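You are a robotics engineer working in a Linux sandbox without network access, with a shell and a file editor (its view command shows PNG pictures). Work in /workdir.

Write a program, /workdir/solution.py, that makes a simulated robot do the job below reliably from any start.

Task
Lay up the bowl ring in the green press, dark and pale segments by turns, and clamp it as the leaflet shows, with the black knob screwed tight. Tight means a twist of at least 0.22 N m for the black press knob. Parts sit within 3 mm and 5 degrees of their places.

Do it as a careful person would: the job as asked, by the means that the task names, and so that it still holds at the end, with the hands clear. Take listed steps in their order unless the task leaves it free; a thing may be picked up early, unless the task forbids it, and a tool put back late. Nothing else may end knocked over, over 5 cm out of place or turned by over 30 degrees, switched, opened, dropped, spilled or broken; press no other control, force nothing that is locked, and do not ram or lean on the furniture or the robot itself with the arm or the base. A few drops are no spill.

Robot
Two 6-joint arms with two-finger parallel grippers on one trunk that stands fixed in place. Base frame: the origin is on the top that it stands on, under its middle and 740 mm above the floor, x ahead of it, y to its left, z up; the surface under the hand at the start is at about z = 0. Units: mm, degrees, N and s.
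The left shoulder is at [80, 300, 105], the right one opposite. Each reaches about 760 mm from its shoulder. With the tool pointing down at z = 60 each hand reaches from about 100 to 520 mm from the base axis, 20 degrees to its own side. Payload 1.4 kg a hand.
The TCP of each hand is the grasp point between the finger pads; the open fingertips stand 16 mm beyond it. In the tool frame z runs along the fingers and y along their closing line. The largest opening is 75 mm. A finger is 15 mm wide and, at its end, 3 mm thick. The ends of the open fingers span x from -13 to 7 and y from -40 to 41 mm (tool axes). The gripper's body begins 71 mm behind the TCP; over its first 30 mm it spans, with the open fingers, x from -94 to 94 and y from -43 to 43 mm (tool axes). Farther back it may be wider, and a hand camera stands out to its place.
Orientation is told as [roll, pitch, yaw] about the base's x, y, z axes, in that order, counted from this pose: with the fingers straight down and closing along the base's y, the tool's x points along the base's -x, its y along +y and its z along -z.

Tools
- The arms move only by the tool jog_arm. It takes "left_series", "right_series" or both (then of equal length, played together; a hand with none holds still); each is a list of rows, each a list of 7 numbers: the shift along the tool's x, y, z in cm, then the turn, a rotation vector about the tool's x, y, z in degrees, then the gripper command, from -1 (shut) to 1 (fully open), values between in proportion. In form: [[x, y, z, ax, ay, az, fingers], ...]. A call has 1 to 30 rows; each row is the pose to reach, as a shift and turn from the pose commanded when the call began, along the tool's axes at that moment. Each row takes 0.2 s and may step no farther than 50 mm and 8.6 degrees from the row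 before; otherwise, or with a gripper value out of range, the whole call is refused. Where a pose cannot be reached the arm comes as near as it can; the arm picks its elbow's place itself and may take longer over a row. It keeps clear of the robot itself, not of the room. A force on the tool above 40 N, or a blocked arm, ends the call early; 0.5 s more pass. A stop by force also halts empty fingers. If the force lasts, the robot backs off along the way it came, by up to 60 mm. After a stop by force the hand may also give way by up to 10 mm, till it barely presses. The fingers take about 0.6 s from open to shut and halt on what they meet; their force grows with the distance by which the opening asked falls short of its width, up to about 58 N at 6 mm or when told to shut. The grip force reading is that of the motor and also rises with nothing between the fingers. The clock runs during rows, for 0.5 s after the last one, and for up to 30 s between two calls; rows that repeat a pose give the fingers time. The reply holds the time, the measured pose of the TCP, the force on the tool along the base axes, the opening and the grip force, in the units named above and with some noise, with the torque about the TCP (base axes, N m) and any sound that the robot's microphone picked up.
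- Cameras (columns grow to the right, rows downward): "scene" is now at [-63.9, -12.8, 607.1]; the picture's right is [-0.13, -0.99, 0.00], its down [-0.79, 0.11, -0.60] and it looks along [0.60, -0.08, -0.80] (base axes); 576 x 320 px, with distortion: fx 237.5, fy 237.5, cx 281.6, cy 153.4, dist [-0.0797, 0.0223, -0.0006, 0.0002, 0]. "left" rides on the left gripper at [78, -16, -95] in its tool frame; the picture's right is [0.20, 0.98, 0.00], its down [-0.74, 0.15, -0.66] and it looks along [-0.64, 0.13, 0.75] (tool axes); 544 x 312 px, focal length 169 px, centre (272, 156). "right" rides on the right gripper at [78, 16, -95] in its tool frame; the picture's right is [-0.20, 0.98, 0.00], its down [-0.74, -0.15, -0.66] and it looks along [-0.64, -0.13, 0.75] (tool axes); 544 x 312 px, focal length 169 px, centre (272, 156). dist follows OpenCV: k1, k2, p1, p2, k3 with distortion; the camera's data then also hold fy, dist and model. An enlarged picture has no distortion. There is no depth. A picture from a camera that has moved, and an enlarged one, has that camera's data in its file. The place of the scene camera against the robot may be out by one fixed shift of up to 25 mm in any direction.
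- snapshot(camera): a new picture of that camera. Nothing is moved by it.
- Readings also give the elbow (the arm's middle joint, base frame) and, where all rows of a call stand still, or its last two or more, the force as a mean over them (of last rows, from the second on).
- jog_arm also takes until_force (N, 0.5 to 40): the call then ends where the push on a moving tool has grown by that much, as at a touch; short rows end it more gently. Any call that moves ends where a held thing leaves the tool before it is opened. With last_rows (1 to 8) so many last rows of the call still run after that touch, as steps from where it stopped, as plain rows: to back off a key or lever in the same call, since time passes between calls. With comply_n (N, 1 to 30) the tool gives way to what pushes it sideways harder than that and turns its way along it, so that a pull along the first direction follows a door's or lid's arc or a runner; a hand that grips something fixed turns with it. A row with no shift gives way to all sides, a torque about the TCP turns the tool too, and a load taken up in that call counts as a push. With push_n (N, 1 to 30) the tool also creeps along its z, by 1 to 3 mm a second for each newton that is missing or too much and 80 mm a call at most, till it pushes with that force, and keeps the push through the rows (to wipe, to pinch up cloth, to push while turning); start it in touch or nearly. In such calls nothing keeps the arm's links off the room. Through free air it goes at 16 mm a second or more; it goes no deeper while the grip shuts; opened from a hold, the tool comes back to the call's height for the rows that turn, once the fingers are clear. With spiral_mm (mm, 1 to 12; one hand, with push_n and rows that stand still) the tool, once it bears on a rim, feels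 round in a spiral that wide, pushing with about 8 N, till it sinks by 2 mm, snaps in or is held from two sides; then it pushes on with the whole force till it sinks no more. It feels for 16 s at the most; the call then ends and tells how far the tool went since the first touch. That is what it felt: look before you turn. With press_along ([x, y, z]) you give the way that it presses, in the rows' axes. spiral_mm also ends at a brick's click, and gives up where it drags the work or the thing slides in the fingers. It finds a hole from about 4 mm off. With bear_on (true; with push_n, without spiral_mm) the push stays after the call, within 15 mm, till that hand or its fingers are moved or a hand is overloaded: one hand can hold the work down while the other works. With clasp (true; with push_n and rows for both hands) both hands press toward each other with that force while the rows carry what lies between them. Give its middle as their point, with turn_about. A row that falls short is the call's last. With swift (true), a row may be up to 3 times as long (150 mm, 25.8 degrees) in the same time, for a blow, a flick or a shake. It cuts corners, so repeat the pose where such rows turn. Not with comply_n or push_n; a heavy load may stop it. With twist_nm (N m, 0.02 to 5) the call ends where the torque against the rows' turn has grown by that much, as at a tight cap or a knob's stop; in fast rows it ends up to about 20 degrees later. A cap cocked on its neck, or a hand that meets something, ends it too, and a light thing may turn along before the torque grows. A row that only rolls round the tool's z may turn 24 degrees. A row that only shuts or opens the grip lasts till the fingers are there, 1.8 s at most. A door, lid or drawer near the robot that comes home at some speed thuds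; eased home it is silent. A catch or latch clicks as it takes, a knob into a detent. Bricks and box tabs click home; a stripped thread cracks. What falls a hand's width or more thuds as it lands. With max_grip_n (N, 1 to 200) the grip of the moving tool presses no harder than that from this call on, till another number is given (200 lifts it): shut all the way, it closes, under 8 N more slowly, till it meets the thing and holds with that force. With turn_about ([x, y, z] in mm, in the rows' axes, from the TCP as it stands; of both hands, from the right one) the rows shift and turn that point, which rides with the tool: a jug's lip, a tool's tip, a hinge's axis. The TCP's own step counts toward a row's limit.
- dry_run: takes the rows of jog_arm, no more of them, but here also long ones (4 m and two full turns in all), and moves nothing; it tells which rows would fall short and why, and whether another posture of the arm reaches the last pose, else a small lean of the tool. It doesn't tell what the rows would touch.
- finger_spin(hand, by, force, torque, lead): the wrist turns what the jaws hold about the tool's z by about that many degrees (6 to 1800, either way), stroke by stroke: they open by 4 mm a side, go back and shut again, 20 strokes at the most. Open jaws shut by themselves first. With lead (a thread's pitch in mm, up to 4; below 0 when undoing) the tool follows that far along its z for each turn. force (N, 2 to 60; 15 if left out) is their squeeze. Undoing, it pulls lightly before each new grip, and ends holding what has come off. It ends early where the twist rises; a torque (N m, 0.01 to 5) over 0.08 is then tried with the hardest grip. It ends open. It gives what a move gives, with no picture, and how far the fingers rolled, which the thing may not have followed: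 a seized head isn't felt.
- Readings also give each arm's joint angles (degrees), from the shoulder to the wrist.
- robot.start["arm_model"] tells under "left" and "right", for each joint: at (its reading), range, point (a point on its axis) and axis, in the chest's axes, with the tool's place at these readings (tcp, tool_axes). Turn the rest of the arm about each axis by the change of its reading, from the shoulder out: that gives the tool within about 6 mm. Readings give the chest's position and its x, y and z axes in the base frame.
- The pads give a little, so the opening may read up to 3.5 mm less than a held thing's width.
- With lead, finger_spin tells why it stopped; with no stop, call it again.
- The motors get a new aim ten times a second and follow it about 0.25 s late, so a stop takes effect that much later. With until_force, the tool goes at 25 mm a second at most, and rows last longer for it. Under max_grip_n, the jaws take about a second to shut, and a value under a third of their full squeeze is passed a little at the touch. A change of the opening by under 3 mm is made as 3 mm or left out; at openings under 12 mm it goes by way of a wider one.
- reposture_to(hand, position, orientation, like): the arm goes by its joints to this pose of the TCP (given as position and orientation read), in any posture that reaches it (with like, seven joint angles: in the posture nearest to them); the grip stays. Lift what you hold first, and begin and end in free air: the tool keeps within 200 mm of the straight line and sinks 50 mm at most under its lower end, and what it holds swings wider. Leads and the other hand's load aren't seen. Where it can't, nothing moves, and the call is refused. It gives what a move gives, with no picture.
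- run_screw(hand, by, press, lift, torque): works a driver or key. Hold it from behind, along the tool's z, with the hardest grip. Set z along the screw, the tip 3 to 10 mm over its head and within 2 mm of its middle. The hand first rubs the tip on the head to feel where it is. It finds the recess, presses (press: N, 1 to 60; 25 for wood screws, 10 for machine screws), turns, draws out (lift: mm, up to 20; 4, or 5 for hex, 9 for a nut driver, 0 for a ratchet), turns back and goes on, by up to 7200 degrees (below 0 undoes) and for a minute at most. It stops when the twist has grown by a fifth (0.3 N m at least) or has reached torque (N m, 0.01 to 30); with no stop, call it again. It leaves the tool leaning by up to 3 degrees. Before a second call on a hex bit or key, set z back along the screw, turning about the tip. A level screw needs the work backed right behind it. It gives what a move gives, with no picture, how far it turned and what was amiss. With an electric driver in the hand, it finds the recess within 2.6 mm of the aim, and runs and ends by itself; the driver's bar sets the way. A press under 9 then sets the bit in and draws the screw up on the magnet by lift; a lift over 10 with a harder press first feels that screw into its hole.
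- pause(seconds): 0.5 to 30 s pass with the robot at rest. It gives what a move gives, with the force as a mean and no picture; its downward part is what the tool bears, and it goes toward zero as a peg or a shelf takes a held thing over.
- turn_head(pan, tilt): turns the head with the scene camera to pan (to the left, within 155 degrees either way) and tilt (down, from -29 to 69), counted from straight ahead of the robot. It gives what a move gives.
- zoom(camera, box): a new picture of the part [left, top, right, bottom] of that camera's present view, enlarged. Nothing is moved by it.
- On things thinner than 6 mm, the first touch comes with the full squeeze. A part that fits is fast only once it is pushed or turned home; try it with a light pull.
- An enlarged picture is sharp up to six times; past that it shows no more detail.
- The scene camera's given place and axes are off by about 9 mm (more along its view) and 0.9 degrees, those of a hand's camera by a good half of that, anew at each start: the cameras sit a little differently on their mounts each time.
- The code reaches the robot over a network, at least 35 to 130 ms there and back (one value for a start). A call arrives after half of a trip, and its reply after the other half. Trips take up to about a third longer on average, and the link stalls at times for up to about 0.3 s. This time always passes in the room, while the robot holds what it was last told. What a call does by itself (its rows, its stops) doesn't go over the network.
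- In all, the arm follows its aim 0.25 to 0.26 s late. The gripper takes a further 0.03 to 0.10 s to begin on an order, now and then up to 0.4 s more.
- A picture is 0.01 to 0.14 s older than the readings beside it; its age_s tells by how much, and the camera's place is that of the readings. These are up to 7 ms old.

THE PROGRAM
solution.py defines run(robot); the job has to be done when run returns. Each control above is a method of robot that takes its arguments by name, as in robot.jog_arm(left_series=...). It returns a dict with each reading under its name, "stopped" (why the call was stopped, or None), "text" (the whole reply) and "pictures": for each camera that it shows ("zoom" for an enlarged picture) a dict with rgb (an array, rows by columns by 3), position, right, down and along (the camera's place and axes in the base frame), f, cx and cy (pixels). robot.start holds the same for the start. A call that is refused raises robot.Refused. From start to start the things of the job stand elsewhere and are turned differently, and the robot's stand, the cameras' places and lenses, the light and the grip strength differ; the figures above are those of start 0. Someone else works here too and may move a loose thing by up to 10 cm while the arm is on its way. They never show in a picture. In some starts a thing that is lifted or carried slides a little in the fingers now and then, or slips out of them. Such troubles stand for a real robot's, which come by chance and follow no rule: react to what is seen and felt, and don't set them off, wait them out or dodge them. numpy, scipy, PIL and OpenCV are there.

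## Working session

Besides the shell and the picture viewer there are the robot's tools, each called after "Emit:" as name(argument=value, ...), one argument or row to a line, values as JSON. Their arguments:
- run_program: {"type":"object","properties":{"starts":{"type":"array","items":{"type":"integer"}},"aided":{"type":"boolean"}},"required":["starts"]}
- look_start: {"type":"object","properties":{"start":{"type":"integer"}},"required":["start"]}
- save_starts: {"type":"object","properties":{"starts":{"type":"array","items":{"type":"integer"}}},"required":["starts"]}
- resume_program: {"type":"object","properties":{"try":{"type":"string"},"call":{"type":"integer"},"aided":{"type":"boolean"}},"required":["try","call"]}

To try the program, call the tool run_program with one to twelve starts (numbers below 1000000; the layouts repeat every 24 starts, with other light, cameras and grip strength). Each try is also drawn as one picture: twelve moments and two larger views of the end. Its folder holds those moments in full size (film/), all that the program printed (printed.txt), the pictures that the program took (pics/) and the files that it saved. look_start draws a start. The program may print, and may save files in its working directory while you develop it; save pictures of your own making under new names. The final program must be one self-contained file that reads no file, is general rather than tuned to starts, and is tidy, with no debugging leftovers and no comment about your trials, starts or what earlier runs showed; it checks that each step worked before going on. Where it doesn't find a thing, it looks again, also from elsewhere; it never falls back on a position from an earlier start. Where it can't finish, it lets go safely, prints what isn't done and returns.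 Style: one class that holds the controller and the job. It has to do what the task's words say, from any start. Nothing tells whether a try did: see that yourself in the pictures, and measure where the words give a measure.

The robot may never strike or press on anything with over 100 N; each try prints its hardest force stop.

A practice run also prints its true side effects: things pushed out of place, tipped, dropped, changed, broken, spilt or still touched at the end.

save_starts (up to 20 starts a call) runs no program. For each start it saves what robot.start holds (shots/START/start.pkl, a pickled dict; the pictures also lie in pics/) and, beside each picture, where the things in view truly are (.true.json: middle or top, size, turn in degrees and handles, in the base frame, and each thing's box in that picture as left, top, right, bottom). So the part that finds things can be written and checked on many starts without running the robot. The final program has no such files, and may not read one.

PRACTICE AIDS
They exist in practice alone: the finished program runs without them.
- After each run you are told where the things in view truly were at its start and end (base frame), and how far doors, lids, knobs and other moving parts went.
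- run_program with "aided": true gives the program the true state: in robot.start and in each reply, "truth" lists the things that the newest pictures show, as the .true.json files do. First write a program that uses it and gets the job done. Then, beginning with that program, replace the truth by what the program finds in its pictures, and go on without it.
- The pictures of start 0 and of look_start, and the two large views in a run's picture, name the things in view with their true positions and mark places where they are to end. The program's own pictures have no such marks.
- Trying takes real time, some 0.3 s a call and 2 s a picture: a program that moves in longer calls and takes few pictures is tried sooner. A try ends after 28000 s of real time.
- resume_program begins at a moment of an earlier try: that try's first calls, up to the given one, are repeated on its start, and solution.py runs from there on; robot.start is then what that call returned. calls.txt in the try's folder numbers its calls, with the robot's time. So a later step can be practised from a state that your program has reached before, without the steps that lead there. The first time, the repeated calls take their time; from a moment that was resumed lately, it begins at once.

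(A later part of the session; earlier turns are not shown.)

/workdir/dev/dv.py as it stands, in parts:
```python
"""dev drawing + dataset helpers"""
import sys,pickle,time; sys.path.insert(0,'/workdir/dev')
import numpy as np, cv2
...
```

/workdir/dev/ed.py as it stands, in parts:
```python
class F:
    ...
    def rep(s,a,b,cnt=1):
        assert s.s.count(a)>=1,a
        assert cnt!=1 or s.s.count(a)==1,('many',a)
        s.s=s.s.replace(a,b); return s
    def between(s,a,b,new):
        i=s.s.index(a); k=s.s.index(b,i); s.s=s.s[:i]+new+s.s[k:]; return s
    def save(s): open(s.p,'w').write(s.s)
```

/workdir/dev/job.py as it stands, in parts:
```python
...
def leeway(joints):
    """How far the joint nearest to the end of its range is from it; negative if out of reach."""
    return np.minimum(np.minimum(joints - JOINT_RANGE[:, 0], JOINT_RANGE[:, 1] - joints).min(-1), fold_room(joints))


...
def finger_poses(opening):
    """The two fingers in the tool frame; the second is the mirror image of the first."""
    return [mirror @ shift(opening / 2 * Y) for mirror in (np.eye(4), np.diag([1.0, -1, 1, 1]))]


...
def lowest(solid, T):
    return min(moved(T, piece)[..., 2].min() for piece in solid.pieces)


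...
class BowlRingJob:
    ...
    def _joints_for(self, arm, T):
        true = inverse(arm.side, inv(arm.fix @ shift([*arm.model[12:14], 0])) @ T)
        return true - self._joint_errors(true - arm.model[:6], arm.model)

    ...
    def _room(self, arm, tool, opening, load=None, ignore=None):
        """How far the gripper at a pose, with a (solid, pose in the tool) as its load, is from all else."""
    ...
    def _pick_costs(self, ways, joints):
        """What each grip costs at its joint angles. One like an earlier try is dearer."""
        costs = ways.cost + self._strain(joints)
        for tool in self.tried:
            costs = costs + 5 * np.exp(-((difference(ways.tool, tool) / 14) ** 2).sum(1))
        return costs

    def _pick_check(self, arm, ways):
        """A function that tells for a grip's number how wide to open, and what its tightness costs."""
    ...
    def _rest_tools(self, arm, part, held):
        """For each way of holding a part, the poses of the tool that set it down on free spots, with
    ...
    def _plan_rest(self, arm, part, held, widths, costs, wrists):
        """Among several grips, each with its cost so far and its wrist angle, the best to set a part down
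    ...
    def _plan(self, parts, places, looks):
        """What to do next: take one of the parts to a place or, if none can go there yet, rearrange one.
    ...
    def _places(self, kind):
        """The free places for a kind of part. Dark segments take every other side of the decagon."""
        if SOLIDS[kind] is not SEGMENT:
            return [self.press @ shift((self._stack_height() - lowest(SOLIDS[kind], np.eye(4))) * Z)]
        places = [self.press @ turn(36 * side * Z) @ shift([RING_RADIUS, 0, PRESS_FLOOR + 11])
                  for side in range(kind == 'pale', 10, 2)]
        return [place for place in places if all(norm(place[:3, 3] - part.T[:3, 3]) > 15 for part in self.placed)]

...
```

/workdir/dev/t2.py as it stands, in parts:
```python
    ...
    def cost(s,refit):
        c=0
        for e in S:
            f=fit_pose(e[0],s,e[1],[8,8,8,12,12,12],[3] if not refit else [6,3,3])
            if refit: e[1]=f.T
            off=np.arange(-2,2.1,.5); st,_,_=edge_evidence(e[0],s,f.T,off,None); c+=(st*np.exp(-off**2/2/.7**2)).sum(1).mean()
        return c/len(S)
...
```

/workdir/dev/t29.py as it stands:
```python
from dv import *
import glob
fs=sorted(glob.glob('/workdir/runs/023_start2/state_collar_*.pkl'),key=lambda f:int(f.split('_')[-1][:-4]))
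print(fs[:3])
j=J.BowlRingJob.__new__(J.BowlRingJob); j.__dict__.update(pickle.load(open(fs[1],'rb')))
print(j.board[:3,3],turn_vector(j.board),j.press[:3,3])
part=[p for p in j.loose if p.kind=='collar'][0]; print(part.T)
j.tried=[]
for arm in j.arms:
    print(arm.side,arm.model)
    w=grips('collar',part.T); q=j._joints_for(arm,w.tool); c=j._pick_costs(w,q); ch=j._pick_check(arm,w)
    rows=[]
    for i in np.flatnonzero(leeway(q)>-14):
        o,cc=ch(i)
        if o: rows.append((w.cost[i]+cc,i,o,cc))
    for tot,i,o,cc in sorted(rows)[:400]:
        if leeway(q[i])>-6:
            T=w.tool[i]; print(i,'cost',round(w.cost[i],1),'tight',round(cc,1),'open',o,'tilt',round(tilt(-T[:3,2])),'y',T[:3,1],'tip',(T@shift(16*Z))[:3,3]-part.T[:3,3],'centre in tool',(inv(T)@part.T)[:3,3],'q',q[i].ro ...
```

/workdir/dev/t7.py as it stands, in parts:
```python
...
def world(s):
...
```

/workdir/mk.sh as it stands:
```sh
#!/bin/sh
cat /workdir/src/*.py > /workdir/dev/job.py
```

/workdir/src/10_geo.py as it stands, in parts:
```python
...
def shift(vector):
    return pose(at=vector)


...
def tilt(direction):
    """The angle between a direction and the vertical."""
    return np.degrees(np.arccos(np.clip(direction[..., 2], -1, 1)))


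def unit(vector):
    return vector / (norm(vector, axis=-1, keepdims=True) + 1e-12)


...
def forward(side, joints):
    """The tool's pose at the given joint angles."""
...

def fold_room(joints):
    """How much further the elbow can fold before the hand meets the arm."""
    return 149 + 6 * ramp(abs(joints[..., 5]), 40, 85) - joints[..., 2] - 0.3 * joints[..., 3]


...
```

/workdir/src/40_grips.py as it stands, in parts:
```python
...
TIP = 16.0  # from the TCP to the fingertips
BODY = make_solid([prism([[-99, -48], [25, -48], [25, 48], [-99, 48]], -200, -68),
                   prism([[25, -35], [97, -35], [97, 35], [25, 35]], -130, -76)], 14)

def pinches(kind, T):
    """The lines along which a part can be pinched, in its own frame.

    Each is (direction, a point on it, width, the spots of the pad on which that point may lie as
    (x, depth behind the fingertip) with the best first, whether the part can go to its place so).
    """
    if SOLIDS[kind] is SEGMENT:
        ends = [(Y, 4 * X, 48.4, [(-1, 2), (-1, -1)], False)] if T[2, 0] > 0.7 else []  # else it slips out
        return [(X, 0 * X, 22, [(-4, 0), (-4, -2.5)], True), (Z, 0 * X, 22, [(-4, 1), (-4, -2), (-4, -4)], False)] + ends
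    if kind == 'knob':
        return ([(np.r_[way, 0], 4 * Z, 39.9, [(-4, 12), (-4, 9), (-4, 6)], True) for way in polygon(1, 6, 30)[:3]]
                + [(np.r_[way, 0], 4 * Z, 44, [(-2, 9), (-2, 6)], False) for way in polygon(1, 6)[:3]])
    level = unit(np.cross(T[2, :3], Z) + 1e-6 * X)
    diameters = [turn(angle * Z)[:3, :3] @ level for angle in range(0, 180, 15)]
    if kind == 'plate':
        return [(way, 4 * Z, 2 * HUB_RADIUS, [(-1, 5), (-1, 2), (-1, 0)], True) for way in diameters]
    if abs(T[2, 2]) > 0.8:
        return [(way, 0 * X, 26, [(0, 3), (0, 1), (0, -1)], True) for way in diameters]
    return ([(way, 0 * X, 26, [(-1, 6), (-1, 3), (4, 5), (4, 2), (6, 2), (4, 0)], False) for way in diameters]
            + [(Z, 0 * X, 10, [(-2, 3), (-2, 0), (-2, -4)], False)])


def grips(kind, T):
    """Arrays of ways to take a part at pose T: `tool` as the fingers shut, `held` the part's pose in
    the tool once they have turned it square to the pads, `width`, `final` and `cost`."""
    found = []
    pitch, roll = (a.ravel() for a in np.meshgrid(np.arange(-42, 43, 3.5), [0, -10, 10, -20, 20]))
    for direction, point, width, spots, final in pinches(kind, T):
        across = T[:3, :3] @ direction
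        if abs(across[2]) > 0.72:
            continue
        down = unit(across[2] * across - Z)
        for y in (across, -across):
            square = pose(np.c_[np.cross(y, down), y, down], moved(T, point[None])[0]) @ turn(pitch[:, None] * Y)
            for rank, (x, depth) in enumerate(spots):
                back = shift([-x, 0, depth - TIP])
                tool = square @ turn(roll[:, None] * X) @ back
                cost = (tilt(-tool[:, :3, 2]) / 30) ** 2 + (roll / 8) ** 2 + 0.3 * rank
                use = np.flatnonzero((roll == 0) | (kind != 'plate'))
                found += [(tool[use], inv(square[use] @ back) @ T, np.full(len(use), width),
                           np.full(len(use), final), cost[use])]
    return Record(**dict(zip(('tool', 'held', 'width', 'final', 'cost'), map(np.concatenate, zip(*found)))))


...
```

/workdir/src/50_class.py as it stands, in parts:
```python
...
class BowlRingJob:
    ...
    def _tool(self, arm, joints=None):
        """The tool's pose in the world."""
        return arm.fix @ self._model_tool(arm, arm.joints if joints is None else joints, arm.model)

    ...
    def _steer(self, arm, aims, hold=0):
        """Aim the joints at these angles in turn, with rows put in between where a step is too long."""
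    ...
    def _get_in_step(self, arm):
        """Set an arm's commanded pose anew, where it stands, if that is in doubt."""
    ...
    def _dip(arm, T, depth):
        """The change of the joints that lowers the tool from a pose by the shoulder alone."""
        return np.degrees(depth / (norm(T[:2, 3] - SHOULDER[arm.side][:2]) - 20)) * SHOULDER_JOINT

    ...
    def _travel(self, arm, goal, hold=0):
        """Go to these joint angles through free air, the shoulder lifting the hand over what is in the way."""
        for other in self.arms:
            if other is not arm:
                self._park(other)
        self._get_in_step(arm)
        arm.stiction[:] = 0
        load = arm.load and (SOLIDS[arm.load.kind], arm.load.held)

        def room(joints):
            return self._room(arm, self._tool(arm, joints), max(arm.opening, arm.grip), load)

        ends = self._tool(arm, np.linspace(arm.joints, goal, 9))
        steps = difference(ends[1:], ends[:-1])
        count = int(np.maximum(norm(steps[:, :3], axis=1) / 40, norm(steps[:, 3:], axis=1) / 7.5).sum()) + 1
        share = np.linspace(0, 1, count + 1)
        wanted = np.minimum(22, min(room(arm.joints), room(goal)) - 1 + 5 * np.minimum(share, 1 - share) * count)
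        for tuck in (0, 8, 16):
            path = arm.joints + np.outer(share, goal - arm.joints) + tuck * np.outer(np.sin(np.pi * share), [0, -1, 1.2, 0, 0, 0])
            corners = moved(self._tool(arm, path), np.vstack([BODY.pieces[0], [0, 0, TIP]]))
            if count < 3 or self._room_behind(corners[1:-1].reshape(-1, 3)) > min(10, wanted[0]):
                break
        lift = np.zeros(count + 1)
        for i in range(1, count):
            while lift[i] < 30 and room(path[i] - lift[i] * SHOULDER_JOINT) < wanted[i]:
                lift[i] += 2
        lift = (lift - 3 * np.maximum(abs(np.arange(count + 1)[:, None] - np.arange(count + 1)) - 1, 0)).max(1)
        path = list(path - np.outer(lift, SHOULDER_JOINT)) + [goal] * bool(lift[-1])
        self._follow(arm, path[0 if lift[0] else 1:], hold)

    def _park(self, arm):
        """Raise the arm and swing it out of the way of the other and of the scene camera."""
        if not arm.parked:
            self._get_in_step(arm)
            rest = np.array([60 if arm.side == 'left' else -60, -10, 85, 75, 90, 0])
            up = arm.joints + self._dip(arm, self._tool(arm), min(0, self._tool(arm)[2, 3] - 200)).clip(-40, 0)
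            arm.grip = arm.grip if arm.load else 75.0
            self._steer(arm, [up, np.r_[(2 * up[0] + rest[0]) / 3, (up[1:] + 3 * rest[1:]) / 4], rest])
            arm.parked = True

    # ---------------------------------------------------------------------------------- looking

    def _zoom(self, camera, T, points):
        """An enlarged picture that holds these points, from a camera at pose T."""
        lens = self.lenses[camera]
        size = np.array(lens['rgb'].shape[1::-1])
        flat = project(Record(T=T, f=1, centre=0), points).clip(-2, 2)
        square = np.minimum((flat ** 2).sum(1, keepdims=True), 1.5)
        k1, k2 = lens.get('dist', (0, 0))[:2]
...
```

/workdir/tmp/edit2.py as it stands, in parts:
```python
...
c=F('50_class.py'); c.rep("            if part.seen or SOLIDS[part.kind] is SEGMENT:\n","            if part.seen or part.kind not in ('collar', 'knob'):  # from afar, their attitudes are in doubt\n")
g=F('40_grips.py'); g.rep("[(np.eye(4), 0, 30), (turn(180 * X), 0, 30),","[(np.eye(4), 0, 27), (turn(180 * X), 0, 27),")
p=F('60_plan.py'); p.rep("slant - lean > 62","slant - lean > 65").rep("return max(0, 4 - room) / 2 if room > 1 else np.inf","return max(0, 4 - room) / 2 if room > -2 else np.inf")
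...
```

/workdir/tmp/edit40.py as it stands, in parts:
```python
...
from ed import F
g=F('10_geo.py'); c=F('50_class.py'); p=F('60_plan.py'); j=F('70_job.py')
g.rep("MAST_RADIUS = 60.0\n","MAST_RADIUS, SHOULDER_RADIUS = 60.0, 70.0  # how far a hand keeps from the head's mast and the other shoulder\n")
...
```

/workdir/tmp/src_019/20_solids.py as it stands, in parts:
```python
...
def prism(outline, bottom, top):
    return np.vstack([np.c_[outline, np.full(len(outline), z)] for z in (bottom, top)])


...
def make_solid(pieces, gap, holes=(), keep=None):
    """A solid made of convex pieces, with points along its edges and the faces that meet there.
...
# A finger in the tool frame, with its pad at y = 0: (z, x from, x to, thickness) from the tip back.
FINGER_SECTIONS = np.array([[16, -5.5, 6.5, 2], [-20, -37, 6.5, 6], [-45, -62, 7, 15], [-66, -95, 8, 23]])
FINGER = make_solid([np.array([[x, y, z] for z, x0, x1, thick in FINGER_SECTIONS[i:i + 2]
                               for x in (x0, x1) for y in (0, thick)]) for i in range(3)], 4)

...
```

```bash
cd /workdir && cat > tmp/edit41.py <<'EOF'
import sys; sys.path.insert(0,'/workdir/dev')
from ed import F
s=F('20_solids.py'); g=F('40_grips.py'); c=F('50_class.py')
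s.rep("[[16, -5.5, 6.5, 2], [-20, -37, 6.5, 6], [-45, -62, 7, 15], [-66, -95, 8, 23]])","[[16, -5.5, 6.5, 2], [-20, -37, 6.5, 6], [-37, -58, 7, 12], [-48, -94, 7.5, 18],\n                            [-66, -95, 8, 23]])")
s.rep("for i in range(3)], 4)","for i in range(4)], 4)")
g.rep('''BODY = make_solid([prism([[-99, -48], [25, -48], [25, 48], [-99, 48]], -200, -68),
                   prism([[25, -35], [97, -35], [97, 35], [25, 35]], -130, -76)], 14)''',
'''BODY = make_solid([prism([[-99, -48], [20, -48], [20, 48], [-99, 48]], -200, -68),  # the gripper and its camera
                   prism([[20, -37], [98, -37], [98, 37], [20, 37]], -130, -90)], 14)''')
g.rep("[0, -10, 10, -20, 20]))","[0, -10, 10, -20, 20, -30, 30]))")
g.rep("np.arange(-42, 43, 3.5)","np.arange(-35, 50, 3.5)")
g.rep('''        down = unit(across[2] * across - Z)
''','''        down = unit(across[2] * across - Z)
        askew = 0 if kind == 'plate' else 20 if width > 10 else 30  # how far the pads may turn the part
        use = np.flatnonzero(abs(roll) <= askew)
''')
g.rep('''+ (roll / 8) ** 2 + 0.3 * rank
                use = np.flatnonzero((roll == 0) | (kind != 'plate'))
''','''+ (roll / max(8, askew - 14)) ** 2 + 0.3 * rank
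''')
g.rep("[(-1, 6), (-1, 3), (4, 5), (4, 2), (6, 2), (4, 0)]","[(-1, 6), (-1, 3), (3, 5)]")
c.between("    def _park(self, arm):","    # ---------------------------------------------------------------------------------- looking",'''    def _park(self, arm):
        """Raise and fold the arm, then swing it out of the way of the other and of the scene camera."""
        if not arm.parked:
            self._get_in_step(arm)
            up = arm.joints + self._dip(arm, self._tool(arm), min(0, self._tool(arm)[2, 3] - 200)).clip(-40, 0)
            arm.grip = arm.grip if arm.load else 75.0
            self._steer(arm, [up, folded(np.clip(up[0], -45, 45)), folded(60 if arm.side == 'left' else -60)])
            arm.parked = True

''')
c.rep('''        arm.stiction[:] = 0
''','''        if arm.parked:
            self._steer(arm, [folded(np.clip(goal[0], -45, 45))])
        arm.stiction[:] = 0
''')
e=F('10_geo.py')
e.rep("def fold_room(joints):",'''def folded(swing):
    """The joint angles that hold the hand high and near, at an angle of the first joint."""
    return np.array([swing, -12, 78, 80, 90, 0])


def fold_room(joints):''')
for f in (s,g,c,e): f.save()
EOF
python tmp/edit41.py && ./mk.sh && cd dev && python - <<'EOF'
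from dv import *
for q in ([60,-10,85,75,90,0],folded(60),folded(-45)): T=forward('left',np.array(q,float)); print(T[:3,3],tilt(-T[:3,2]))
w=grips('dark',shift([300,-200,25])); 
import collections
print(len(w.cost))
EOF
python t29.py | head -24 | cut -c1-200;  (OMP_NUM_THREADS=1 python t7.py 1 0 1 2 3 4 5 6 7 8 9 10 11 > ../tmp/a.txt & OMP_NUM_THREADS=1 python t7.py 1 12 13 14 15 16 17 18 19 20 21 22 23 > ../tmp/b.txt; wait); cat ../tmp/a.txt ../tmp/b.txt
```

```text
[198.67 540.18 256.35] 29.999999999999993
[191.22 527.27 293.98] 34.00000000000003
[245.57 114.43 293.98] 34.00000000000003
500
['/workdir/runs/023_start2/state_collar_324.pkl', '/workdir/runs/023_start2/state_collar_341.pkl', '/workdir/runs/023_start2/state_collar_353.pkl']
[439.91 108.96   0.  ] [ 0.    0.   -0.11] [410.49 109.27   0.  ]
[[ -0.    -0.02   1.   624.37]
 [  0.     1.     0.02  32.42]
 [ -1.     0.    -0.    14.22]
 [  0.     0.     0.     1.  ]]
left [  0.39  -0.    -0.31  -3.24   1.54   1.26  -0.55  -2.86  -5.19  -0.14   0.45   0.22 -26.04 -18.21   0.16  -0.25]
6241 cost 3.1 tight 2.4 open 20 tilt 29 y [-0.94 -0.14 -0.32] tip [-1.35 -0.55  4.23] centre in tool [-2. -0. 20.] q [ -16.   66.   34.   57.  101. -115.]
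6242 cost 3.2 tight 2.4 open 20 tilt 31 y [-0.94 -0.16 -0.31] tip [-1.36 -0.29  4.25] centre in tool [-2.  0. 20.] q [ -15.   64.   41.   52.  105. -116.]
6243 cost 3.4 tight 2.4 open 20 tilt 34 y [-0.94 -0.18 -0.3 ] tip [-1.36 -0.03  4.26] centre in tool [-2.  0. 20.] q [ -14.   62.   45.   48.  108. -117.]
6285 cost 5.1 tight 3.3 open 20 tilt 30 y [-0.87 -0.02 -0.5 ] tip [-1.95 -2.05  3.47] centre in tool [-2.  0. 20.] q [ -23.   61.   40.   54.   77. -113.]
6286 cost 5.1 tight 3.3 open 20 tilt 30 y [-0.87 -0.05 -0.5 ] tip [-1.95 -1.83  3.58] centre in tool [-2.  0. 20.] q [ -22.   59.   46.   50.   80. -113.]
6284 cost 5.1 tight 3.3 open 20 tilt 30 y [-0.87  0.01 -0.5 ] tip [-1.95 -2.25  3.34] centre in tool [-2.  0. 20.] q [ -24.   65.   33.   59.   73. -112.]
6287 cost 5.2 tight 3.3 open 20 tilt 31 y [-0.86 -0.08 -0.5 ] tip [-1.96 -1.61  3.68] centre in tool [-2.  0. 20.] q [ -21.   57.   50.   46.   83. -114.]
6288 cost 5.2 tight 3.3 open 20 tilt 32 y [-0.86 -0.11 -0.49] tip [-1.96 -1.38  3.77] centre in tool [-2.  0. 20.] q [ -20.   55.   54.   42.   86. -115.]
6289 cost 5.3 tight 3.3 open 20 tilt 33 y [-0.86 -0.14 -0.48] tip [-1.97 -1.15  3.85] centre in tool [-2.  0. 20.] q [ -20.   54.   58.   39.   90. -116.]
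6109 cost 4.8 tight 3.8 open 20 tilt 30 y [-0.87  0.01 -0.5 ] tip [ 0.05 -2.   -0.12] centre in tool [-2.  0. 16.] q [ -24.   66.   32.   59.   73. -112.]
4400 cost 3.8 tight 6.6 open 44 tilt 38 y [-0.12  0.92 -0.37] tip [ 5.29 -0.28 -2.44] centre in tool [ 3. -0. 11.] q [-20.  68.  28.  49.  90. -36.]
6290 cost 5.4 tight 6.0 open 20 tilt 34 y [-0.86 -0.17 -0.48] tip [-1.98 -0.91  3.91] centre in tool [-2.  0. 20.] q [ -19.   53.   61.   35.   93. -117.]
5555 cost 5.1 tight 7.2 open 20 tilt 34 y [0.86 0.17 0.48] tip [-0.04  1.91 -0.6 ] centre in tool [-2. -0. 16.] q [-26.  67.  29.  53.  89.  57.]
5554 cost 5.3 tight 7.2 open 20 tilt 36 y [0.86 0.2  0.47] tip [-0.04  1.87 -0.72] centre in tool [-2.  0. 16.] q [-26.  63.  38.  47.  92.  56.]
5553 cost 5.4 tight 7.1 open 20 tilt 38 y [0.86 0.23 0.45] tip [-0.04  1.82 -0.83] centre in tool [-2.  0. 16.] q [-25.  60.  44.  42.  95.  54.]
5552 cost 5.6 tight 7.1 open 20 tilt 40 y [0.86 0.25 0.44] tip [-0.04  1.77 -0.94] centre in tool [-2. -0. 16.] q [-24.  58.  49.  37.  98.  53.]
6110 cost 4.8 tight 8.3 open 20 tilt 30 y [-0.87 -0.02 -0.5 ] tip [ 0.05 -2.    0.  ] centre in tool [-2.  0. 16.] q [ -23.   62.   39.   54.   77. -112.]
0 d d d L18>18 d p p p p p11 p c k 1s
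1 d d d d21 p p p p11 !pale[[202.0, -307.0, 11.0]] p7 c k 1s
2 d d d14 d(5) L25>63 d p p21 p26 p21 L13>21 p p35 L29>42? c7 R0>0 k 3s
3 d d d d12 L18>18 d p p p p p12 p c25 k 1s
4 d d d d7 L18>18 d p p p p p14 p c21 k 1s
5 d d7 d7 L21>42 d L35>29 d p p p p14 R28>35 p p32 c32(5) R0>0 k 3s
6 d d d d7 d18 p p p26(4) L11>63 p L25>63 p p35 c7 R0>0 k 3s
7 d d d11 d11 d30(4) p p p p L0>0 p p7 c25 k 2s
8 d d d7 d14 L11>63 d p p p L25>21 p L28>35 p p32 c R25>22 k 4s
9 d d d12 d15 d32 p p p14 R35>31 p p c k 1s
10 d d d d14 L21>63 d p p p p p28 p35 L20>42? c7 R35>31 k 4s
11 d d d d28 R14>63 d p p p p18 L35>31? p p c21 k 3s
12 d d14 d21 R14>63 d p p7 p7 p14(8) R18>63 p p c k 5s
13 d d11 d33(5) R7>63 d R21>63 d p p p p p11 p11 c11 k 2s
14 d d d11 d11 d17 p p p p p11(7) p35 c11 R0>0 k 2s
15 d d d d11 L18>63 d p p p R18>8 p L28>35 p p35 c35(5) R0>0 k 2s
16 d d d20 d24(4) L28>35 d p p p p20 R32>6 p p35 c25 k12 1s
17 d d d d d p p p14 p33(6) L32>32 p p35 c25 R0>0 k 2s
18 d d7 d7 d L7>7 d p p p p28 L18>46 p p35 c28 k12 1s
19 d d d11 R35>25 d R21>42 d p p p p p11 p c21 k 2s
20 d d d d d28 p p p10 R15>25 p R28>35 p p c18 k 3s
21 d d d7 L4>19 d p p p p R11>11 p11 p c28 k 1s
22 d d7 d21 d25(4) p p p p7 R0>0 p p35 c21 R7>8 k7 2s
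23 d d d7 d11 d6 p p p p17 R25>6 p p32 c18 R0>0 k 2s
```

```bash
cd /workdir && sed -i 's/np.arange(-35, 50, 3.5)/np.arange(-49, 36, 3.5)/' src/40_grips.py && ./mk.sh && cd dev && cat > t33.py <<'EOF'
import sys; sys.argv,args=['x','1','99'][:2]+[],sys.argv[1:]
src=open('t7.py').read().split('seed=int')[0]; exec(src)
seed=int(args[0]); s=int(args[1]); kind=args[2]; at=np.array(list(map(float,args[3:5])))
j=world(s)
part=min([p for p in j.loose if p.kind==kind],key=lambda p:norm(p.T[:2,3]-at)); print(part.T)
for ring in (0,1):
  if ring:
    j.loose=[p for p in j.loose if p is part or p.kind not in('dark','pale')]
    j.placed=[Record(kind='dark',T=T) for T in j._places('dark')]+[Record(kind='pale',T=T) for T in j._places('pale')[:4]]
  for arm in j.arms:
    print('ring',ring,arm.side)
    w=grips(kind,part.T); q=j._joints_for(arm,w.tool); c=j._pick_costs(w,q); ch=j._pick_check(arm,w)
    rows=[]
    for i in np.flatnonzero(leeway(q)>-5):
        o,cc=ch(i)
        if o: rows.append((min(c[i],50+w.cost[i])+cc,i,o,cc))
    for tot,i,o,cc in sorted(rows)[:5]:
        T=w.tool[i]; print('  ',i,'w',w.width[i],'cost',round(w.cost[i],1),round(c[i],1),'tight',round(cc,1),'open',o,'tilt',round(tilt(-T[:3,2])),'y',T[:3,1],'c',(inv(T)@part.T)[:3,3].round(),'q',q[i].round(),'lee',leeway(q[i]).round(1))
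EOF
python t33.py 0 1 pale 202 -307; python t33.py 0 11 pale 206 -290; grep -B1 -A3 transfer ../runs/023_start1/out.txt
```

```text
[[  -1.      0.02    0.    202.  ]
 [  -0.02   -1.      0.   -307.  ]
 [   0.      0.      1.     11.  ]
 [   0.      0.      0.      1.  ]]
ring 0 left
   276 w 22 cost 3.9 12.0 tight 0.4 open 40 tilt 46 y [0.98 0.14 0.12] c [-4.  0. 16.] q [-78.  49.  68.  16.  88.   8.] lee 10.1
   401 w 22 cost 4.2 12.4 tight 0.4 open 40 tilt 46 y [0.98 0.14 0.12] c [-4.  0. 18.] q [-78.  49.  69.  16.  88.   8.] lee 10.1
   400 w 22 cost 4.6 12.6 tight 3.1 open 40 tilt 50 y [0.98 0.15 0.11] c [-4.  0. 18.] q [-78.  47.  75.   8.  89.   7.] lee 10.3
   277 w 22 cost 3.6 11.9 tight 11.9 open 40 tilt 43 y [0.98 0.13 0.13] c [-4.  0. 16.] q [-78.  52.  61.  24.  87.   8.] lee 9.9
   402 w 22 cost 3.9 12.2 tight 12.0 open 40 tilt 43 y [0.98 0.13 0.13] c [-4.  0. 18.] q [-78.  52.  61.  24.  87.   8.] lee 9.9
ring 0 right
   487 w 22 cost 7.0 9.2 tight 0.2 open 40 tilt 21 y [ 0.94 -0.03 -0.34] c [-4. -0. 18.] q [ -7.  -3. 133.  69.  99.  85.] lee 1.1
   489 w 22 cost 7.0 9.6 tight 0.0 open 40 tilt 20 y [ 0.94  0.02 -0.34] c [-4.  0. 19.] q [-13.  -2. 133.  69.  95.  77.] lee 0.6
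   488 w 22 cost 7.0 9.4 tight 0.2 open 40 tilt 20 y [ 0.94 -0.   -0.34] c [-4.  0. 18.] q [-10.  -3. 133.  69.  97.  81.] lee 0.8
   213 w 22 cost 7.0 9.5 tight 0.2 open 40 tilt 20 y [-0.94 -0.04  0.34] c [-4.  0. 18.] q [  7.  -3. 133.  69.  85. -86.] lee 0.7
   486 w 22 cost 7.1 9.5 tight 0.3 open 40 tilt 22 y [ 0.94 -0.05 -0.34] c [-4.  0. 18.] q [ -4.  -4. 133.  70. 101.  89.] lee 0.9
ring 1 left
   252 w 22 cost 2.0 7.7 tight 0.0 open 40 tilt 42 y [1.   0.02 0.  ] c [-4.  0. 16.] q [-75.  54.  56.  28.  99.  11.] lee 13.3
   377 w 22 cost 2.3 8.0 tight 0.0 open 40 tilt 42 y [1.   0.02 0.  ] c [-4.  0. 18.] q [-75.  54.  57.  28. 100.  11.] lee 13.3
   302 w 22 cost 3.6 7.8 tight 0.3 open 40 tilt 43 y [ 0.99 -0.1  -0.13] c [-4. -0. 16.] q [-72.  59.  47.  35. 111.  14.] lee 13.5
   253 w 22 cost 1.6 8.3 tight 0.0 open 40 tilt 39 y [1.   0.02 0.  ] c [-4.  0. 16.] q [-75.  59.  46.  38.  99.  11.] lee 12.0
   427 w 22 cost 3.9 7.9 tight 0.4 open 40 tilt 43 y [ 0.99 -0.1  -0.13] c [-4. -0. 18.] q [-71.  58.  48.  35. 111.  14.] lee 14.2
ring 1 right
   487 w 22 cost 7.0 9.2 tight 0.2 open 40 tilt 21 y [ 0.94 -0.03 -0.34] c [-4. -0. 18.] q [ -7.  -3. 133.  69.  99.  85.] lee 1.1
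   489 w 22 cost 7.0 9.6 tight 0.0 open 40 tilt 20 y [ 0.94  0.02 -0.34] c [-4.  0. 19.] q [-13.  -2. 133.  69.  95.  77.] lee 0.6
   488 w 22 cost 7.0 9.4 tight 0.2 open 40 tilt 20 y [ 0.94 -0.   -0.34] c [-4.  0. 18.] q [-10.  -3. 133.  69.  97.  81.] lee 0.8
   213 w 22 cost 7.0 9.5 tight 0.2 open 40 tilt 20 y [-0.94 -0.04  0.34] c [-4.  0. 18.] q [  7.  -3. 133.  69.  85. -86.] lee 0.7
   486 w 22 cost 7.1 9.5 tight 0.3 open 40 tilt 22 y [ 0.94 -0.05 -0.34] c [-4.  0. 18.] q [ -4.  -4. 133.  70. 101.  89.] lee 0.9
[[   0.      0.93   -0.36  206.  ]
 [  -0.      0.36    0.93 -290.  ]
 [   1.      0.      0.     11.  ]
 [   0.      0.      0.      1.  ]]
ring 0 left
   879 w 48.4 cost 1.7 10.3 tight 20.9 open 66.4 tilt 35 y [0.93 0.36 0.  ] c [ 1.  0. 20.] q [-77.  58.  44.  43.  85.  -7.] lee 10.3
   369 w 22.0 cost 7.6 inf tight 0.2 open 40.0 tilt 26 y [-0.43  0.84 -0.33] c [-4. -0. 20.] q [-67.  67.  31.  62. 107. -95.] lee -3.4
   244 w 22.0 cost 7.3 inf tight 0.5 open 40.0 tilt 26 y [-0.43  0.84 -0.33] c [-4.  0. 18.] q [-67.  67.  30.  62. 107. -95.] lee -3.7
   119 w 22.0 cost 7.0 inf tight 1.0 open 40.0 tilt 26 y [-0.43  0.84 -0.33] c [-4.  0. 15.] q [-67.  68.  30.  62. 107. -95.] lee -4.1
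   705 w 22.0 cost 8.4 inf tight 0.0 open 40.0 tilt 37 y [ 0.5  -0.81  0.29] c [-4. -0. 20.] q [-71.  65.  31.  59. 119.  76.] lee -2.6
ring 0 right
   271 w 22.0 cost 1.3 1.7 tight 0.0 open 40.0 tilt 25 y [-0.36  0.93  0.  ] c [-4.  0. 20.] q [ 11.  12. 124.  69.  94.  -9.] lee 4.5
   20 w 22.0 cost 0.5 1.9 tight 0.0 open 40.0 tilt 21 y [-0.36  0.93  0.  ] c [-4.  0. 15.] q [ 11.   8. 127.  66.  94.  -9.] lee 2.2
   145 w 22.0 cost 0.8 2.0 tight 0.0 open 40.0 tilt 21 y [-0.36  0.93  0.  ] c [-4.  0. 18.] q [ 11.   8. 127.  66.  94.  -9.] lee 2.6
   270 w 22.0 cost 1.1 2.2 tight 0.0 open 40.0 tilt 21 y [-0.36  0.93  0.  ] c [-4.  0. 20.] q [ 11.   8. 126.  67.  94.  -9.] lee 2.8
   146 w 22.0 cost 1.0 1.5 tight 0.9 open 40.0 tilt 25 y [-0.36  0.93  0.  ] c [-4.  0. 18.] q [ 11.  12. 124.  68.  94.  -9.] lee 4.2
ring 1 left
   879 w 48.4 cost 1.7 10.3 tight 20.9 open 66.4 tilt 35 y [0.93 0.36 0.  ] c [ 1.  0. 20.] q [-77.  58.  44.  43.  85.  -7.] lee 10.3
   369 w 22.0 cost 7.6 inf tight 0.5 open 40.0 tilt 26 y [-0.43  0.84 -0.33] c [-4. -0. 20.] q [-67.  67.  31.  62. 107. -95.] lee -3.4
   244 w 22.0 cost 7.3 inf tight 7.3 open 40.0 tilt 26 y [-0.43  0.84 -0.33] c [-4.  0. 18.] q [-67.  67.  30.  62. 107. -95.] lee -3.7
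ring 1 right
   294 w 22.0 cost 2.6 3.9 tight 0.6 open 40.0 tilt 20 y [-0.3   0.94  0.17] c [-4. -0. 20.] q [  3.   7. 127.  67.  86. -17.] lee 2.5
   168 w 22.0 cost 2.2 4.8 tight 0.0 open 40.0 tilt 17 y [-0.31  0.93  0.17] c [-4.  0. 18.] q [  2.   3. 129.  64.  85. -18.] lee 0.6
   293 w 22.0 cost 2.5 4.9 tight 0.0 open 40.0 tilt 17 y [-0.31  0.93  0.17] c [-4.  0. 20.] q [  2.   3. 129.  65.  85. -18.] lee 0.8
   344 w 22.0 cost 7.6 8.2 tight 1.0 open 40.0 tilt 26 y [-0.24  0.91  0.33] c [-4.  0. 20.] q [ -4.  11. 124.  69.  79. -24.] lee 3.9
   343 w 22.0 cost 7.5 8.9 tight 0.5 open 40.0 tilt 24 y [-0.26  0.91  0.33] c [-4. -0. 20.] q [ -5.   7. 126.  67.  78. -26.] lee 2.3
    after [ 2.  -1.1  0.1] [ 0.4 -1.   0.3]
pale left [ 193. -326.   13.] transfer 16.5 42 363.2
  take pale 22 [ 0.8  0.   1.   0.1 -1.1  1. ]
  load pale 0.84 58 [ 0.1 -0.1 -1.7 -0.6  0.2  0.8]
  down [ 2.7 -0.7  1.5 -0.9 -0.4  0.3] 26
```

```bash
cd /workdir/dev && (OMP_NUM_THREADS=1 python t7.py 1 > ../tmp/a.txt & OMP_NUM_THREADS=1 python t7.py 2 > ../tmp/b.txt; wait);  (OMP_NUM_THREADS=1 python t7.py 3 > ../tmp/c.txt & OMP_NUM_THREADS=1 python t7.py 4 > ../tmp/d.txt; wait); cat ../tmp/a.txt; grep -h '[!?]' ../tmp/[bcd].txt
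```

```text
0 d d d L18>18 d p p p p p11 p c k 1s
1 d d d d21 p p p p11 L42>27 p p7 c k 1s
2 d d d14 d(5) L25>63 d p p21 p26 p21 L13>21 p p35 L44>27? c7 R0>0 k 5s
3 d d d d12 L18>18 d p p p p p12 p c25 k 1s
4 d d d d7 L18>18 d p p p p p14 p c21 k 1s
5 d d7 d7 L21>42 d L35>29 d p p p p14 R28>35 p p32 c32(5) R0>0 k 3s
6 d d d d7 d18 p p p26(4) L11>63 p L25>63 p p35 c7 R0>0 k 4s
7 d d d11 d11 d30(4) p p p p L0>0 p p7 c25 k 2s
8 d d d7 d14 L11>63 d p p p L25>21 p L28>35 p p32 c R25>22 k 4s
9 d d d12 d15 d32 p p p14 R42>28 p p c k 1s
10 d d d d14 L21>63 d p p p p p28 p35 L20>42? c7 R35>31 k 6s
11 d d d d28 R14>63 d p p p p18 L35>31? p p c21 k 3s
12 d d14 d21 R14>63 d p p7 p7 p14(8) R18>63 p p c k 6s
13 d d11 d39(5) R7>63 d R21>63 d p p p p p11 p11 c11 k 3s
14 d d d11 d11 d17 p p p p p11(7) p35 c11 R0>0 k 2s
15 d d d d11 L18>63 d p p p R18>8 p L28>35 p p35 c39(5) R0>0 k 3s
16 d d d20 d24(4) L28>35 d p p p p20 R32>6 p p35 c25 k12 1s
17 d d d d d p p p14 p33(6) L32>32 p p35 c25 R0>0 k 2s
18 d d7 d7 d L7>7 d p p p p28 L18>46 p p35 c28 k12 1s
19 d d d11 R35>25 d R21>42 d p p p p p11 p c21 k 2s
20 d d d d d28 p p p10 R15>25 p R28>35 p p c18 k 2s
21 d d d7 L4>19 d p p p p R11>11 p11 p c28 k 1s
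22 d d7 d21 d25(4) p p p p7 R0>0 p p35 c21 R7>8 k7 2s
23 d d d7 d11 d6 p p p p17 R25>6 p p32 c18 R0>0 k 2s
2 d d d18 d7 L18>63 d p p21 p26 p21 L18>17 p p35 L31>42? c R0>0 k 5s
10 d d d d11 L21>63 d p p p p p28 p35 L20>42? c R35>31 k 6s
11 d d d d28 R11>63 d p p p p18 L35>31? p p c21 k 3s
12 d d21 d13 R28>63 d p p7 p14 p14(9) !pale[[155.0, -484.0, 11.0]] p7 c k 5s
2 d d d14 d L32>63 d p p21 p26 p21 L13>21 p p35 L44>27? c R0>0 k 4s
10 d d d d11 L21>63 d p p p p7 p28(4) p35 L20>42? c R35>31 k 5s
11 d d d d28 R14>63 d p p p p14 L35>31? p p7 c18 k 2s
10 d d d d11 L20>63 d p p p p R0>0 p7 p32 L19>42? c11 R35>31 k7 5s
11 d d d7 d28 R14>63 d p p p p18 L35>31? p p c21 k 2s
```

```bash
cd /workdir/dev && cat > t34.py <<'EOF'
# details of hard plans
import sys; args=sys.argv[1:]
src=open('t7.py').read().split('seed=int')[0]; exec(src)
seed=int(args[0]); j=world(int(args[1]))
def detail(part):
  print(part.T)
  for arm in j.arms:
    w=grips(part.kind,part.T); q=j._joints_for(arm,w.tool); c=j._pick_costs(w,q); ch=j._pick_check(arm,w)
    rows=[]
    for i in np.flatnonzero(leeway(q)>-3):
        o,cc=ch(i)
        if o: rows.append((min(c[i],50+w.cost[i])+cc,i,o,cc))
    seen={}
    for tot,i,o,cc in sorted(rows):
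        seen[w.width[i]]=seen.get(w.width[i],0)+1
        if seen[w.width[i]]>4: continue
        r=j._plan_rest(arm,part,w.held[i][None],[w.width[i]],np.zeros(1),q[i,5:])
        T=w.tool[i]; print(arm.side,i,'w',w.width[i],'cost',round(w.cost[i],1),round(c[i],1),'tight',round(cc,1),'rest',r and round(r[3],1),'open',o,'tilt',round(tilt(-T[:3,2])),'y',T[:3,1],'c',(inv(T)@part.T)[:3,3].round(),'q',q[i].round(),'lee',leeway(q[i]).round(1))
for kind in('dark','pale','plate','collar','knob'):
    for it in range(14):
        parts=[p for p in j.loose if p.kind==kind]
        if not parts: break
        p=j._plan(parts,j._places(kind),0)
        if not p: detail(parts[0]); break
        if p.cost>24: detail(p.part); print('chosen',p.arm.side,p.width,p.cost)
        if p.place is None: r=j._plan_rest(p.arm,p.part,p.held[None],[p.width],np.zeros(1),j._joints_for(p.arm,p.tool)[5:]); p.part.T=r[2]; j.transfers+=1
        else: j.transfers=0; j.loose=[q for q in j.loose if q is not p.part]; j.placed.append(Record(kind=kind,T=p.place))
EOF
for a in "1 2" "1 10" "1 11" "2 12"; do echo "== $a"; python t34.py $a | cut -c1-190; done
```

```text
== 1 2
[[ -0.     0.     1.   633.  ]
 [ -0.02  -1.     0.    55.  ]
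 [  1.    -0.02   0.    13.  ]
 [  0.     0.     0.     1.  ]]
left 6245 w 10 cost 3.1 4.0 tight 13.7 rest 4.1 open 20 tilt 29 y [-0.94 -0.12 -0.32] c [-2.  0. 20.] q [ -19.   63.   48.   48.  104. -112.] lee 3.9
left 6246 w 10 cost 3.2 4.1 tight 13.7 rest 4.1 open 20 tilt 31 y [-0.94 -0.14 -0.31] c [-2.  0. 20.] q [ -18.   62.   52.   45.  108. -113.] lee 3.2
left 6247 w 10 cost 3.4 4.8 tight 13.7 rest 4.1 open 20 tilt 34 y [-0.94 -0.16 -0.3 ] c [-2.  0. 20.] q [ -18.   61.   55.   41.  111. -114.] lee 2.4
left 6244 w 10 cost 2.9 4.8 tight 13.7 rest 4.1 open 20 tilt 26 y [-0.94 -0.1  -0.33] c [-2. -0. 20.] q [ -20.   65.   44.   52.  101. -112.] lee 4.5
left 5076 w 26 cost 8.7 14.4 tight 5.1 rest 1.8 open 36 tilt 44 y [-0.24  0.97 -0.01] c [-1.  0. 13.] q [-32.  68.  37.  45.  63. -34.] lee 2.8
left 4452 w 26 cost 8.6 9.4 tight 12.6 rest 3.4 open 36 tilt 39 y [-0.23  0.94 -0.25] c [ 3.  0. 11.] q [-28.  63.  46.  38.  79. -38.] lee 11.5
left 4403 w 26 cost 4.0 4.0 tight 20.1 rest 3.4 open 44 tilt 41 y [-0.11  0.92 -0.37] c [ 3.  0. 11.] q [-24.  60.  55.  30.  91. -34.] lee 20.5
left 4451 w 26 cost 8.8 8.8 tight 17.3 rest 3.4 open 36 tilt 42 y [-0.24  0.93 -0.26] c [ 3.  0. 11.] q [-28.  60.  54.  31.  76. -39.] lee 19.6
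right 1753 w 26 cost 3.1 8.2 tight 21.2 rest 3.5 open 36 tilt 47 y [-0.    0.87  0.5 ] c [ 3. -0. 11.] q [25. 71. 37. 29. 88. 41.] lee 3.4
right 6104 w 10 cost 6.0 inf tight 23.7 rest 4.2 open 20 tilt 45 y [-0.87  0.29 -0.41] c [-2.  0. 16.] q [ 28.  72.  33.  36.  82. -44.] lee -1.2
chosen left 26 27.857408527688662
== 1 10
[[ -0.28  -0.57   0.78 627.  ]
 [  0.9   -0.44   0.   123.  ]
 [  0.34   0.7    0.63  13.  ]
 [  0.     0.     0.     1.  ]]
left 7716 w 10 cost 2.6 5.6 tight 22.2 rest 3.9 open 20 tilt 20 y [-0.94  0.04 -0.33] c [-2.  0. 20.] q [-13.  56.  40.  60.  93. -99.] lee 5.9
left 7715 w 10 cost 2.6 6.9 tight 21.3 rest 4.4 open 20 tilt 19 y [-0.95  0.02 -0.33] c [-2.  0. 20.] q [ -14.   57.   38.   62.   89. -101.] lee 4.3
left 7717 w 10 cost 2.7 5.2 tight 23.2 rest 4.4 open 20 tilt 21 y [-0.94  0.06 -0.33] c [-2.  0. 20.] q [-12.  56.  41.  59.  97. -96.] lee 6.9
left 7714 w 10 cost 2.6 9.7 tight 20.6 rest 4.0 open 20 tilt 19 y [-0.95  0.   -0.33] c [-2.  0. 20.] q [ -15.   58.   36.   64.   86. -103.] lee 1.7
left 255 w 26 cost 1.7 inf tight 21.6 rest 3.4 open 44 tilt 32 y [-0.  1.  0.] c [ 3. -0. 11.] q [-19.  61.  31.  54.  81. -15.] lee -3.0
left 181 w 26 cost 2.8 inf tight 21.5 rest 3.2 open 44 tilt 30 y [ 0.08  0.98 -0.15] c [-1.  0. 13.] q [-16.  60.  32.  54.  93. -13.] lee -1.7
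chosen left 10 38.238091714430965
== 1 11
[[   0.      0.93   -0.36  206.  ]
 [  -0.      0.36    0.93 -290.  ]
 [   1.      0.      0.     11.  ]
 [   0.      0.      0.      1.  ]]
left 879 w 48.4 cost 1.7 10.7 tight 20.9 rest 3.0 open 66.4 tilt 35 y [0.93 0.36 0.  ] c [ 1.  0. 20.] q [-77.  56.  43.  42.  82.  -4.] lee 8.9
right 143 w 22.0 cost 0.5 2.8 tight 0.0 rest 9.7 open 40.0 tilt 14 y [-0.36  0.93  0.  ] c [-4.  0. 18.] q [ 10.  -2. 130.  61.  90.  -8.] lee 0.9
right 268 w 22.0 cost 0.8 2.9 tight 0.0 rest 9.4 open 40.0 tilt 14 y [-0.36  0.93  0.  ] c [-4.  0. 20.] q [ 10.  -2. 129.  62.  90.  -8.] lee 1.2
right 168 w 22.0 cost 2.2 3.6 tight 0.0 rest 9.8 open 40.0 tilt 17 y [-0.31  0.93  0.17] c [-4.  0. 18.] q [  2.   1. 128.  63.  82. -16.] lee 2.3
right 18 w 22.0 cost 0.2 2.8 tight 0.8 rest 10.0 open 40.0 tilt 14 y [-0.36  0.93  0.  ] c [-4.  0. 15.] q [ 10.  -1. 130.  60.  90.  -8.] lee 0.6
right 897 w 48.4 cost 1.2 inf tight 5.4 rest 3.5 open 66.4 tilt 28 y [0.93 0.36 0.  ] c [-3. -0. 21.] q [-29.   2. 133.  62.  70.  39.] lee -2.8
right 898 w 48.4 cost 1.4 inf tight 8.7 rest 3.3 open 66.4 tilt 32 y [0.93 0.36 0.  ] c [-3. -0. 20.] q [-30.   6. 132.  64.  68.  36.] lee -1.9
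right 899 w 48.4 cost 1.7 inf tight 11.9 rest 2.9 open 66.4 tilt 35 y [0.93 0.36 0.  ] c [-3.  0. 20.] q [-32.   9. 130.  65.  67.  34.] lee -0.9
chosen left 48.4 42.58846316793557
== 2 12
[[  -0.     -0.97   -0.24  155.  ]
 [   0.     -0.24    0.97 -484.  ]
 [  -1.      0.      0.     11.  ]
 [   0.      0.      0.      1.  ]]
right 42 w 22 cost 1.8 1.9 tight 0.0 rest 11.6 open 40 tilt 14 y [-0.21  0.96  0.17] c [-4. -0. 15.] q [-50.   9. 126.  68.  95. -64.] lee 5.6
right 41 w 22 cost 1.7 1.9 tight 0.0 rest 12.8 open 40 tilt 12 y [-0.22  0.96  0.17] c [-4.  0. 15.] q [-52.   8. 127.  67.  93. -66.] lee 5.2
right 43 w 22 cost 1.9 2.0 tight 0.0 rest 10.7 open 40 tilt 17 y [-0.2   0.97  0.17] c [-4. -0. 15.] q [-48.  11. 125.  69.  98. -61.] lee 6.0
right 40 w 22 cost 1.7 2.0 tight 0.0 rest 13.2 open 40 tilt 11 y [-0.23  0.96  0.17] c [-4.  0. 15.] q [-54.   6. 128.  66.  90. -69.] lee 4.9
```

```bash
cd /workdir/dev && cat > t35.py <<'EOF'
import sys; args=sys.argv[1:]
src=open('t7.py').read().split('seed=int')[0]; exec(src)
seed=int(args[0]); j=world(int(args[1])); at=np.array(list(map(float,args[2:4])))
part=min(j.loose,key=lambda p:norm(p.T[:2,3]-at)); arm=j.arms[1]
j.loose=[p for p in j.loose if p is part or p.kind not in('dark','pale')]
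j.placed=[Record(kind='dark',T=T) for T in j._places('dark')]+[Record(kind='pale',T=T) for T in j._places('pale')[:4]]
w=grips(part.kind,part.T); q=j._joints_for(arm,w.tool); c=j._pick_costs(w,q); ch=j._pick_check(arm,w)
use=np.array([i for i in np.argsort(c) if c[i]<np.inf and ch(i)[0]])
tools,rc,final=j._rest_tools(arm,part,w.held[use]); tot=c[use][:,None]+rc
print(len(use),tools.shape)
t0=time.time(); n=0
for k in np.argsort(tot.min(1))[:60:3]:
    o=np.argsort(tot[k])[:30]; rooms=[j._room(arm,tools[k,x],w.width[use[k]]+7,ignore=part) for x in o]; n+=30
    T=tools[k,o[0]]; low=min(lowest(s,T@f) for s,f in [(FINGER,f) for f in finger_poses(w.width[use[k]]+7)]+[(BODY,np.eye(4))])
    print(use[k],round(tot[k].min(),1),np.isfinite(tot[k]).sum(),'low',round(low-14,1),'tilt',round(tilt(-T[:3,2])),np.round(rooms[:14]).astype(int))
print((time.time()-t0)/n)
EOF
python t35.py 1 11 206 -290; python t35.py 2 12 155 -484
```

```text
28 (28, 192, 4, 4)
19 8.2 36 low 1.6 tilt 63 [ -5  -4 -25  -9 -12 -34  -7  -7  -7  -8 -39  -2 -15  -5]
18 9.3 38 low 1.2 tilt 63 [ -6 -16  -8  -4  -8 -36  -7  -6 -40  -6  -8 -26  -8  -2]
268 9.5 36 low 3.5 tilt 63 [-16  -8  -8  -8  -6 -36  -7  -7 -40  -8 -26 -13   0 -32]
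168 10.2 36 low 2.6 tilt 63 [-16  -7  -7  -6 -10 -36  -7  -7 -40  -7 -26 -11  -1  -7]
194 10.7 35 low 3.0 tilt 63 [ -8 -25  -3  -9 -12 -34  -7  -7  -8 -39  -9 -15  -8  -4]
292 11.3 38 low 3.1 tilt 63 [ -8  -7  -4  -8 -37  -7  -8 -10 -32 -34 -16 -24   0 -37]
344 14.3 34 low 3.9 tilt 63 [ -8 -25  -8  -4 -12 -34  -7  -6  -8 -39 -15 -10  -4  -9]
92 15.1 39 low 0.8 tilt 63 [ -7  -6  -6  -7  -8 -37  -7  -8 -32 -34 -11  -8 -24  -1]
216 16.2 35 low 1.8 tilt 63 [ -8  -7  -4 -37  -6  -9  -7  -6 -23 -34 -17 -15 -38  -4]
369 16.6 34 low 3.9 tilt 63 [ -8 -25  -8  -4 -12 -34  -7  -6  -8 -39 -15 -10  -4  -9]
0.0006144539515177408
216 (216, 192, 4, 4)
42 8.9 22 low 1.4 tilt 63 [-41 -37  -9 -37  -4 -33  -5  -7 -37  -4  -2  -4 -11  -4]
40 9.0 26 low 0.2 tilt 63 [-26 -40  -6 -19 -28 -35  -6  -3 -12  -4 -31  -9  -2  -5]
38 9.1 22 low 0.2 tilt 63 [ -9 -42  -5 -38 -37  -9  -5 -33 -37  -3  -2  -5  -8   0]
167 9.2 22 low 2.8 tilt 63 [-41 -37  -8 -37  -5 -33  -4 -37  -5  -5  -7  -3 -11  -2]
168 9.2 23 low 3.4 tilt 63 [-39 -31 -35 -15  -6 -26  -5 -16 -35  -4  -5  -5 -38  -6]
169 9.3 24 low 3.9 tilt 63 [-38 -22 -33 -24  -4 -25 -15  -8 -34  -9  -8  -6  -4  -8]
148 9.3 25 low 5.8 tilt 63 [-32 -24  -5 -18 -36 -33  -8  -7  -6 -21 -10 -35 -22  -8]
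291 9.4 23 low 3.1 tilt 63 [-35 -38  -8  -9 -37 -34  -5  -6  -8  -5 -38 -21  -9  -1]
292 9.4 22 low 3.7 tilt 63 [-41 -37  -9 -37  -6 -33  -5 -37  -6  -7  -2  -8 -11  -2]
37 9.5 24 low 0.8 tilt 63 [ -8 -38  -6 -38 -38  -6 -34  -6  -3  -2 -38  -5 -18  -7]
47 9.5 23 low 4.0 tilt 63 [-33 -34  -7 -29 -38 -34  -4  -3  -4 -13 -37 -13  -6  -2]
146 9.6 22 low 4.9 tilt 63 [-35  -8 -35 -31 -40  -8 -35  -6  -2  -9 -14  -4   1  -5]
171 9.6 22 low 4.9 tilt 63 [-35  -8 -35 -31 -40  -8 -35  -6  -2  -9 -14  -4   1  -5]
434 9.7 24 low 2.6 tilt 63 [ -4  -4  -3 -34  -3  -3  -2   3   3 -33   1  -2   3   3]
295 9.8 23 low 5.4 tilt 63 [-36 -12 -32 -33 -35  -5  -5  -9  -9 -36 -24 -12  -2  -5]
172 9.8 23 low 5.4 tilt 63 [-34 -33  -8 -29 -38 -34  -5  -6  -5 -13 -37  -8   0   5]
296 9.9 21 low 5.8 tilt 63 [-35  -8 -35 -31 -40  -8 -35  -8  -2  -8 -14  -4   0  -6]
683 10.0 20 low 5.4 tilt 63 [ -8  -8  -4   0   0   0   2 -33   3   5   5   0   5   5]
36 10.1 26 low 1.4 tilt 63 [ -6 -29  -5 -38 -30 -16 -34  -2  -9 -10  -4 -28  -8  -3]
684 10.2 23 low 4.8 tilt 63 [ -6  -7  -1 -34  -1   5  -1   0   0   5 -33   5   5   0]
0.0005883657932281494
```

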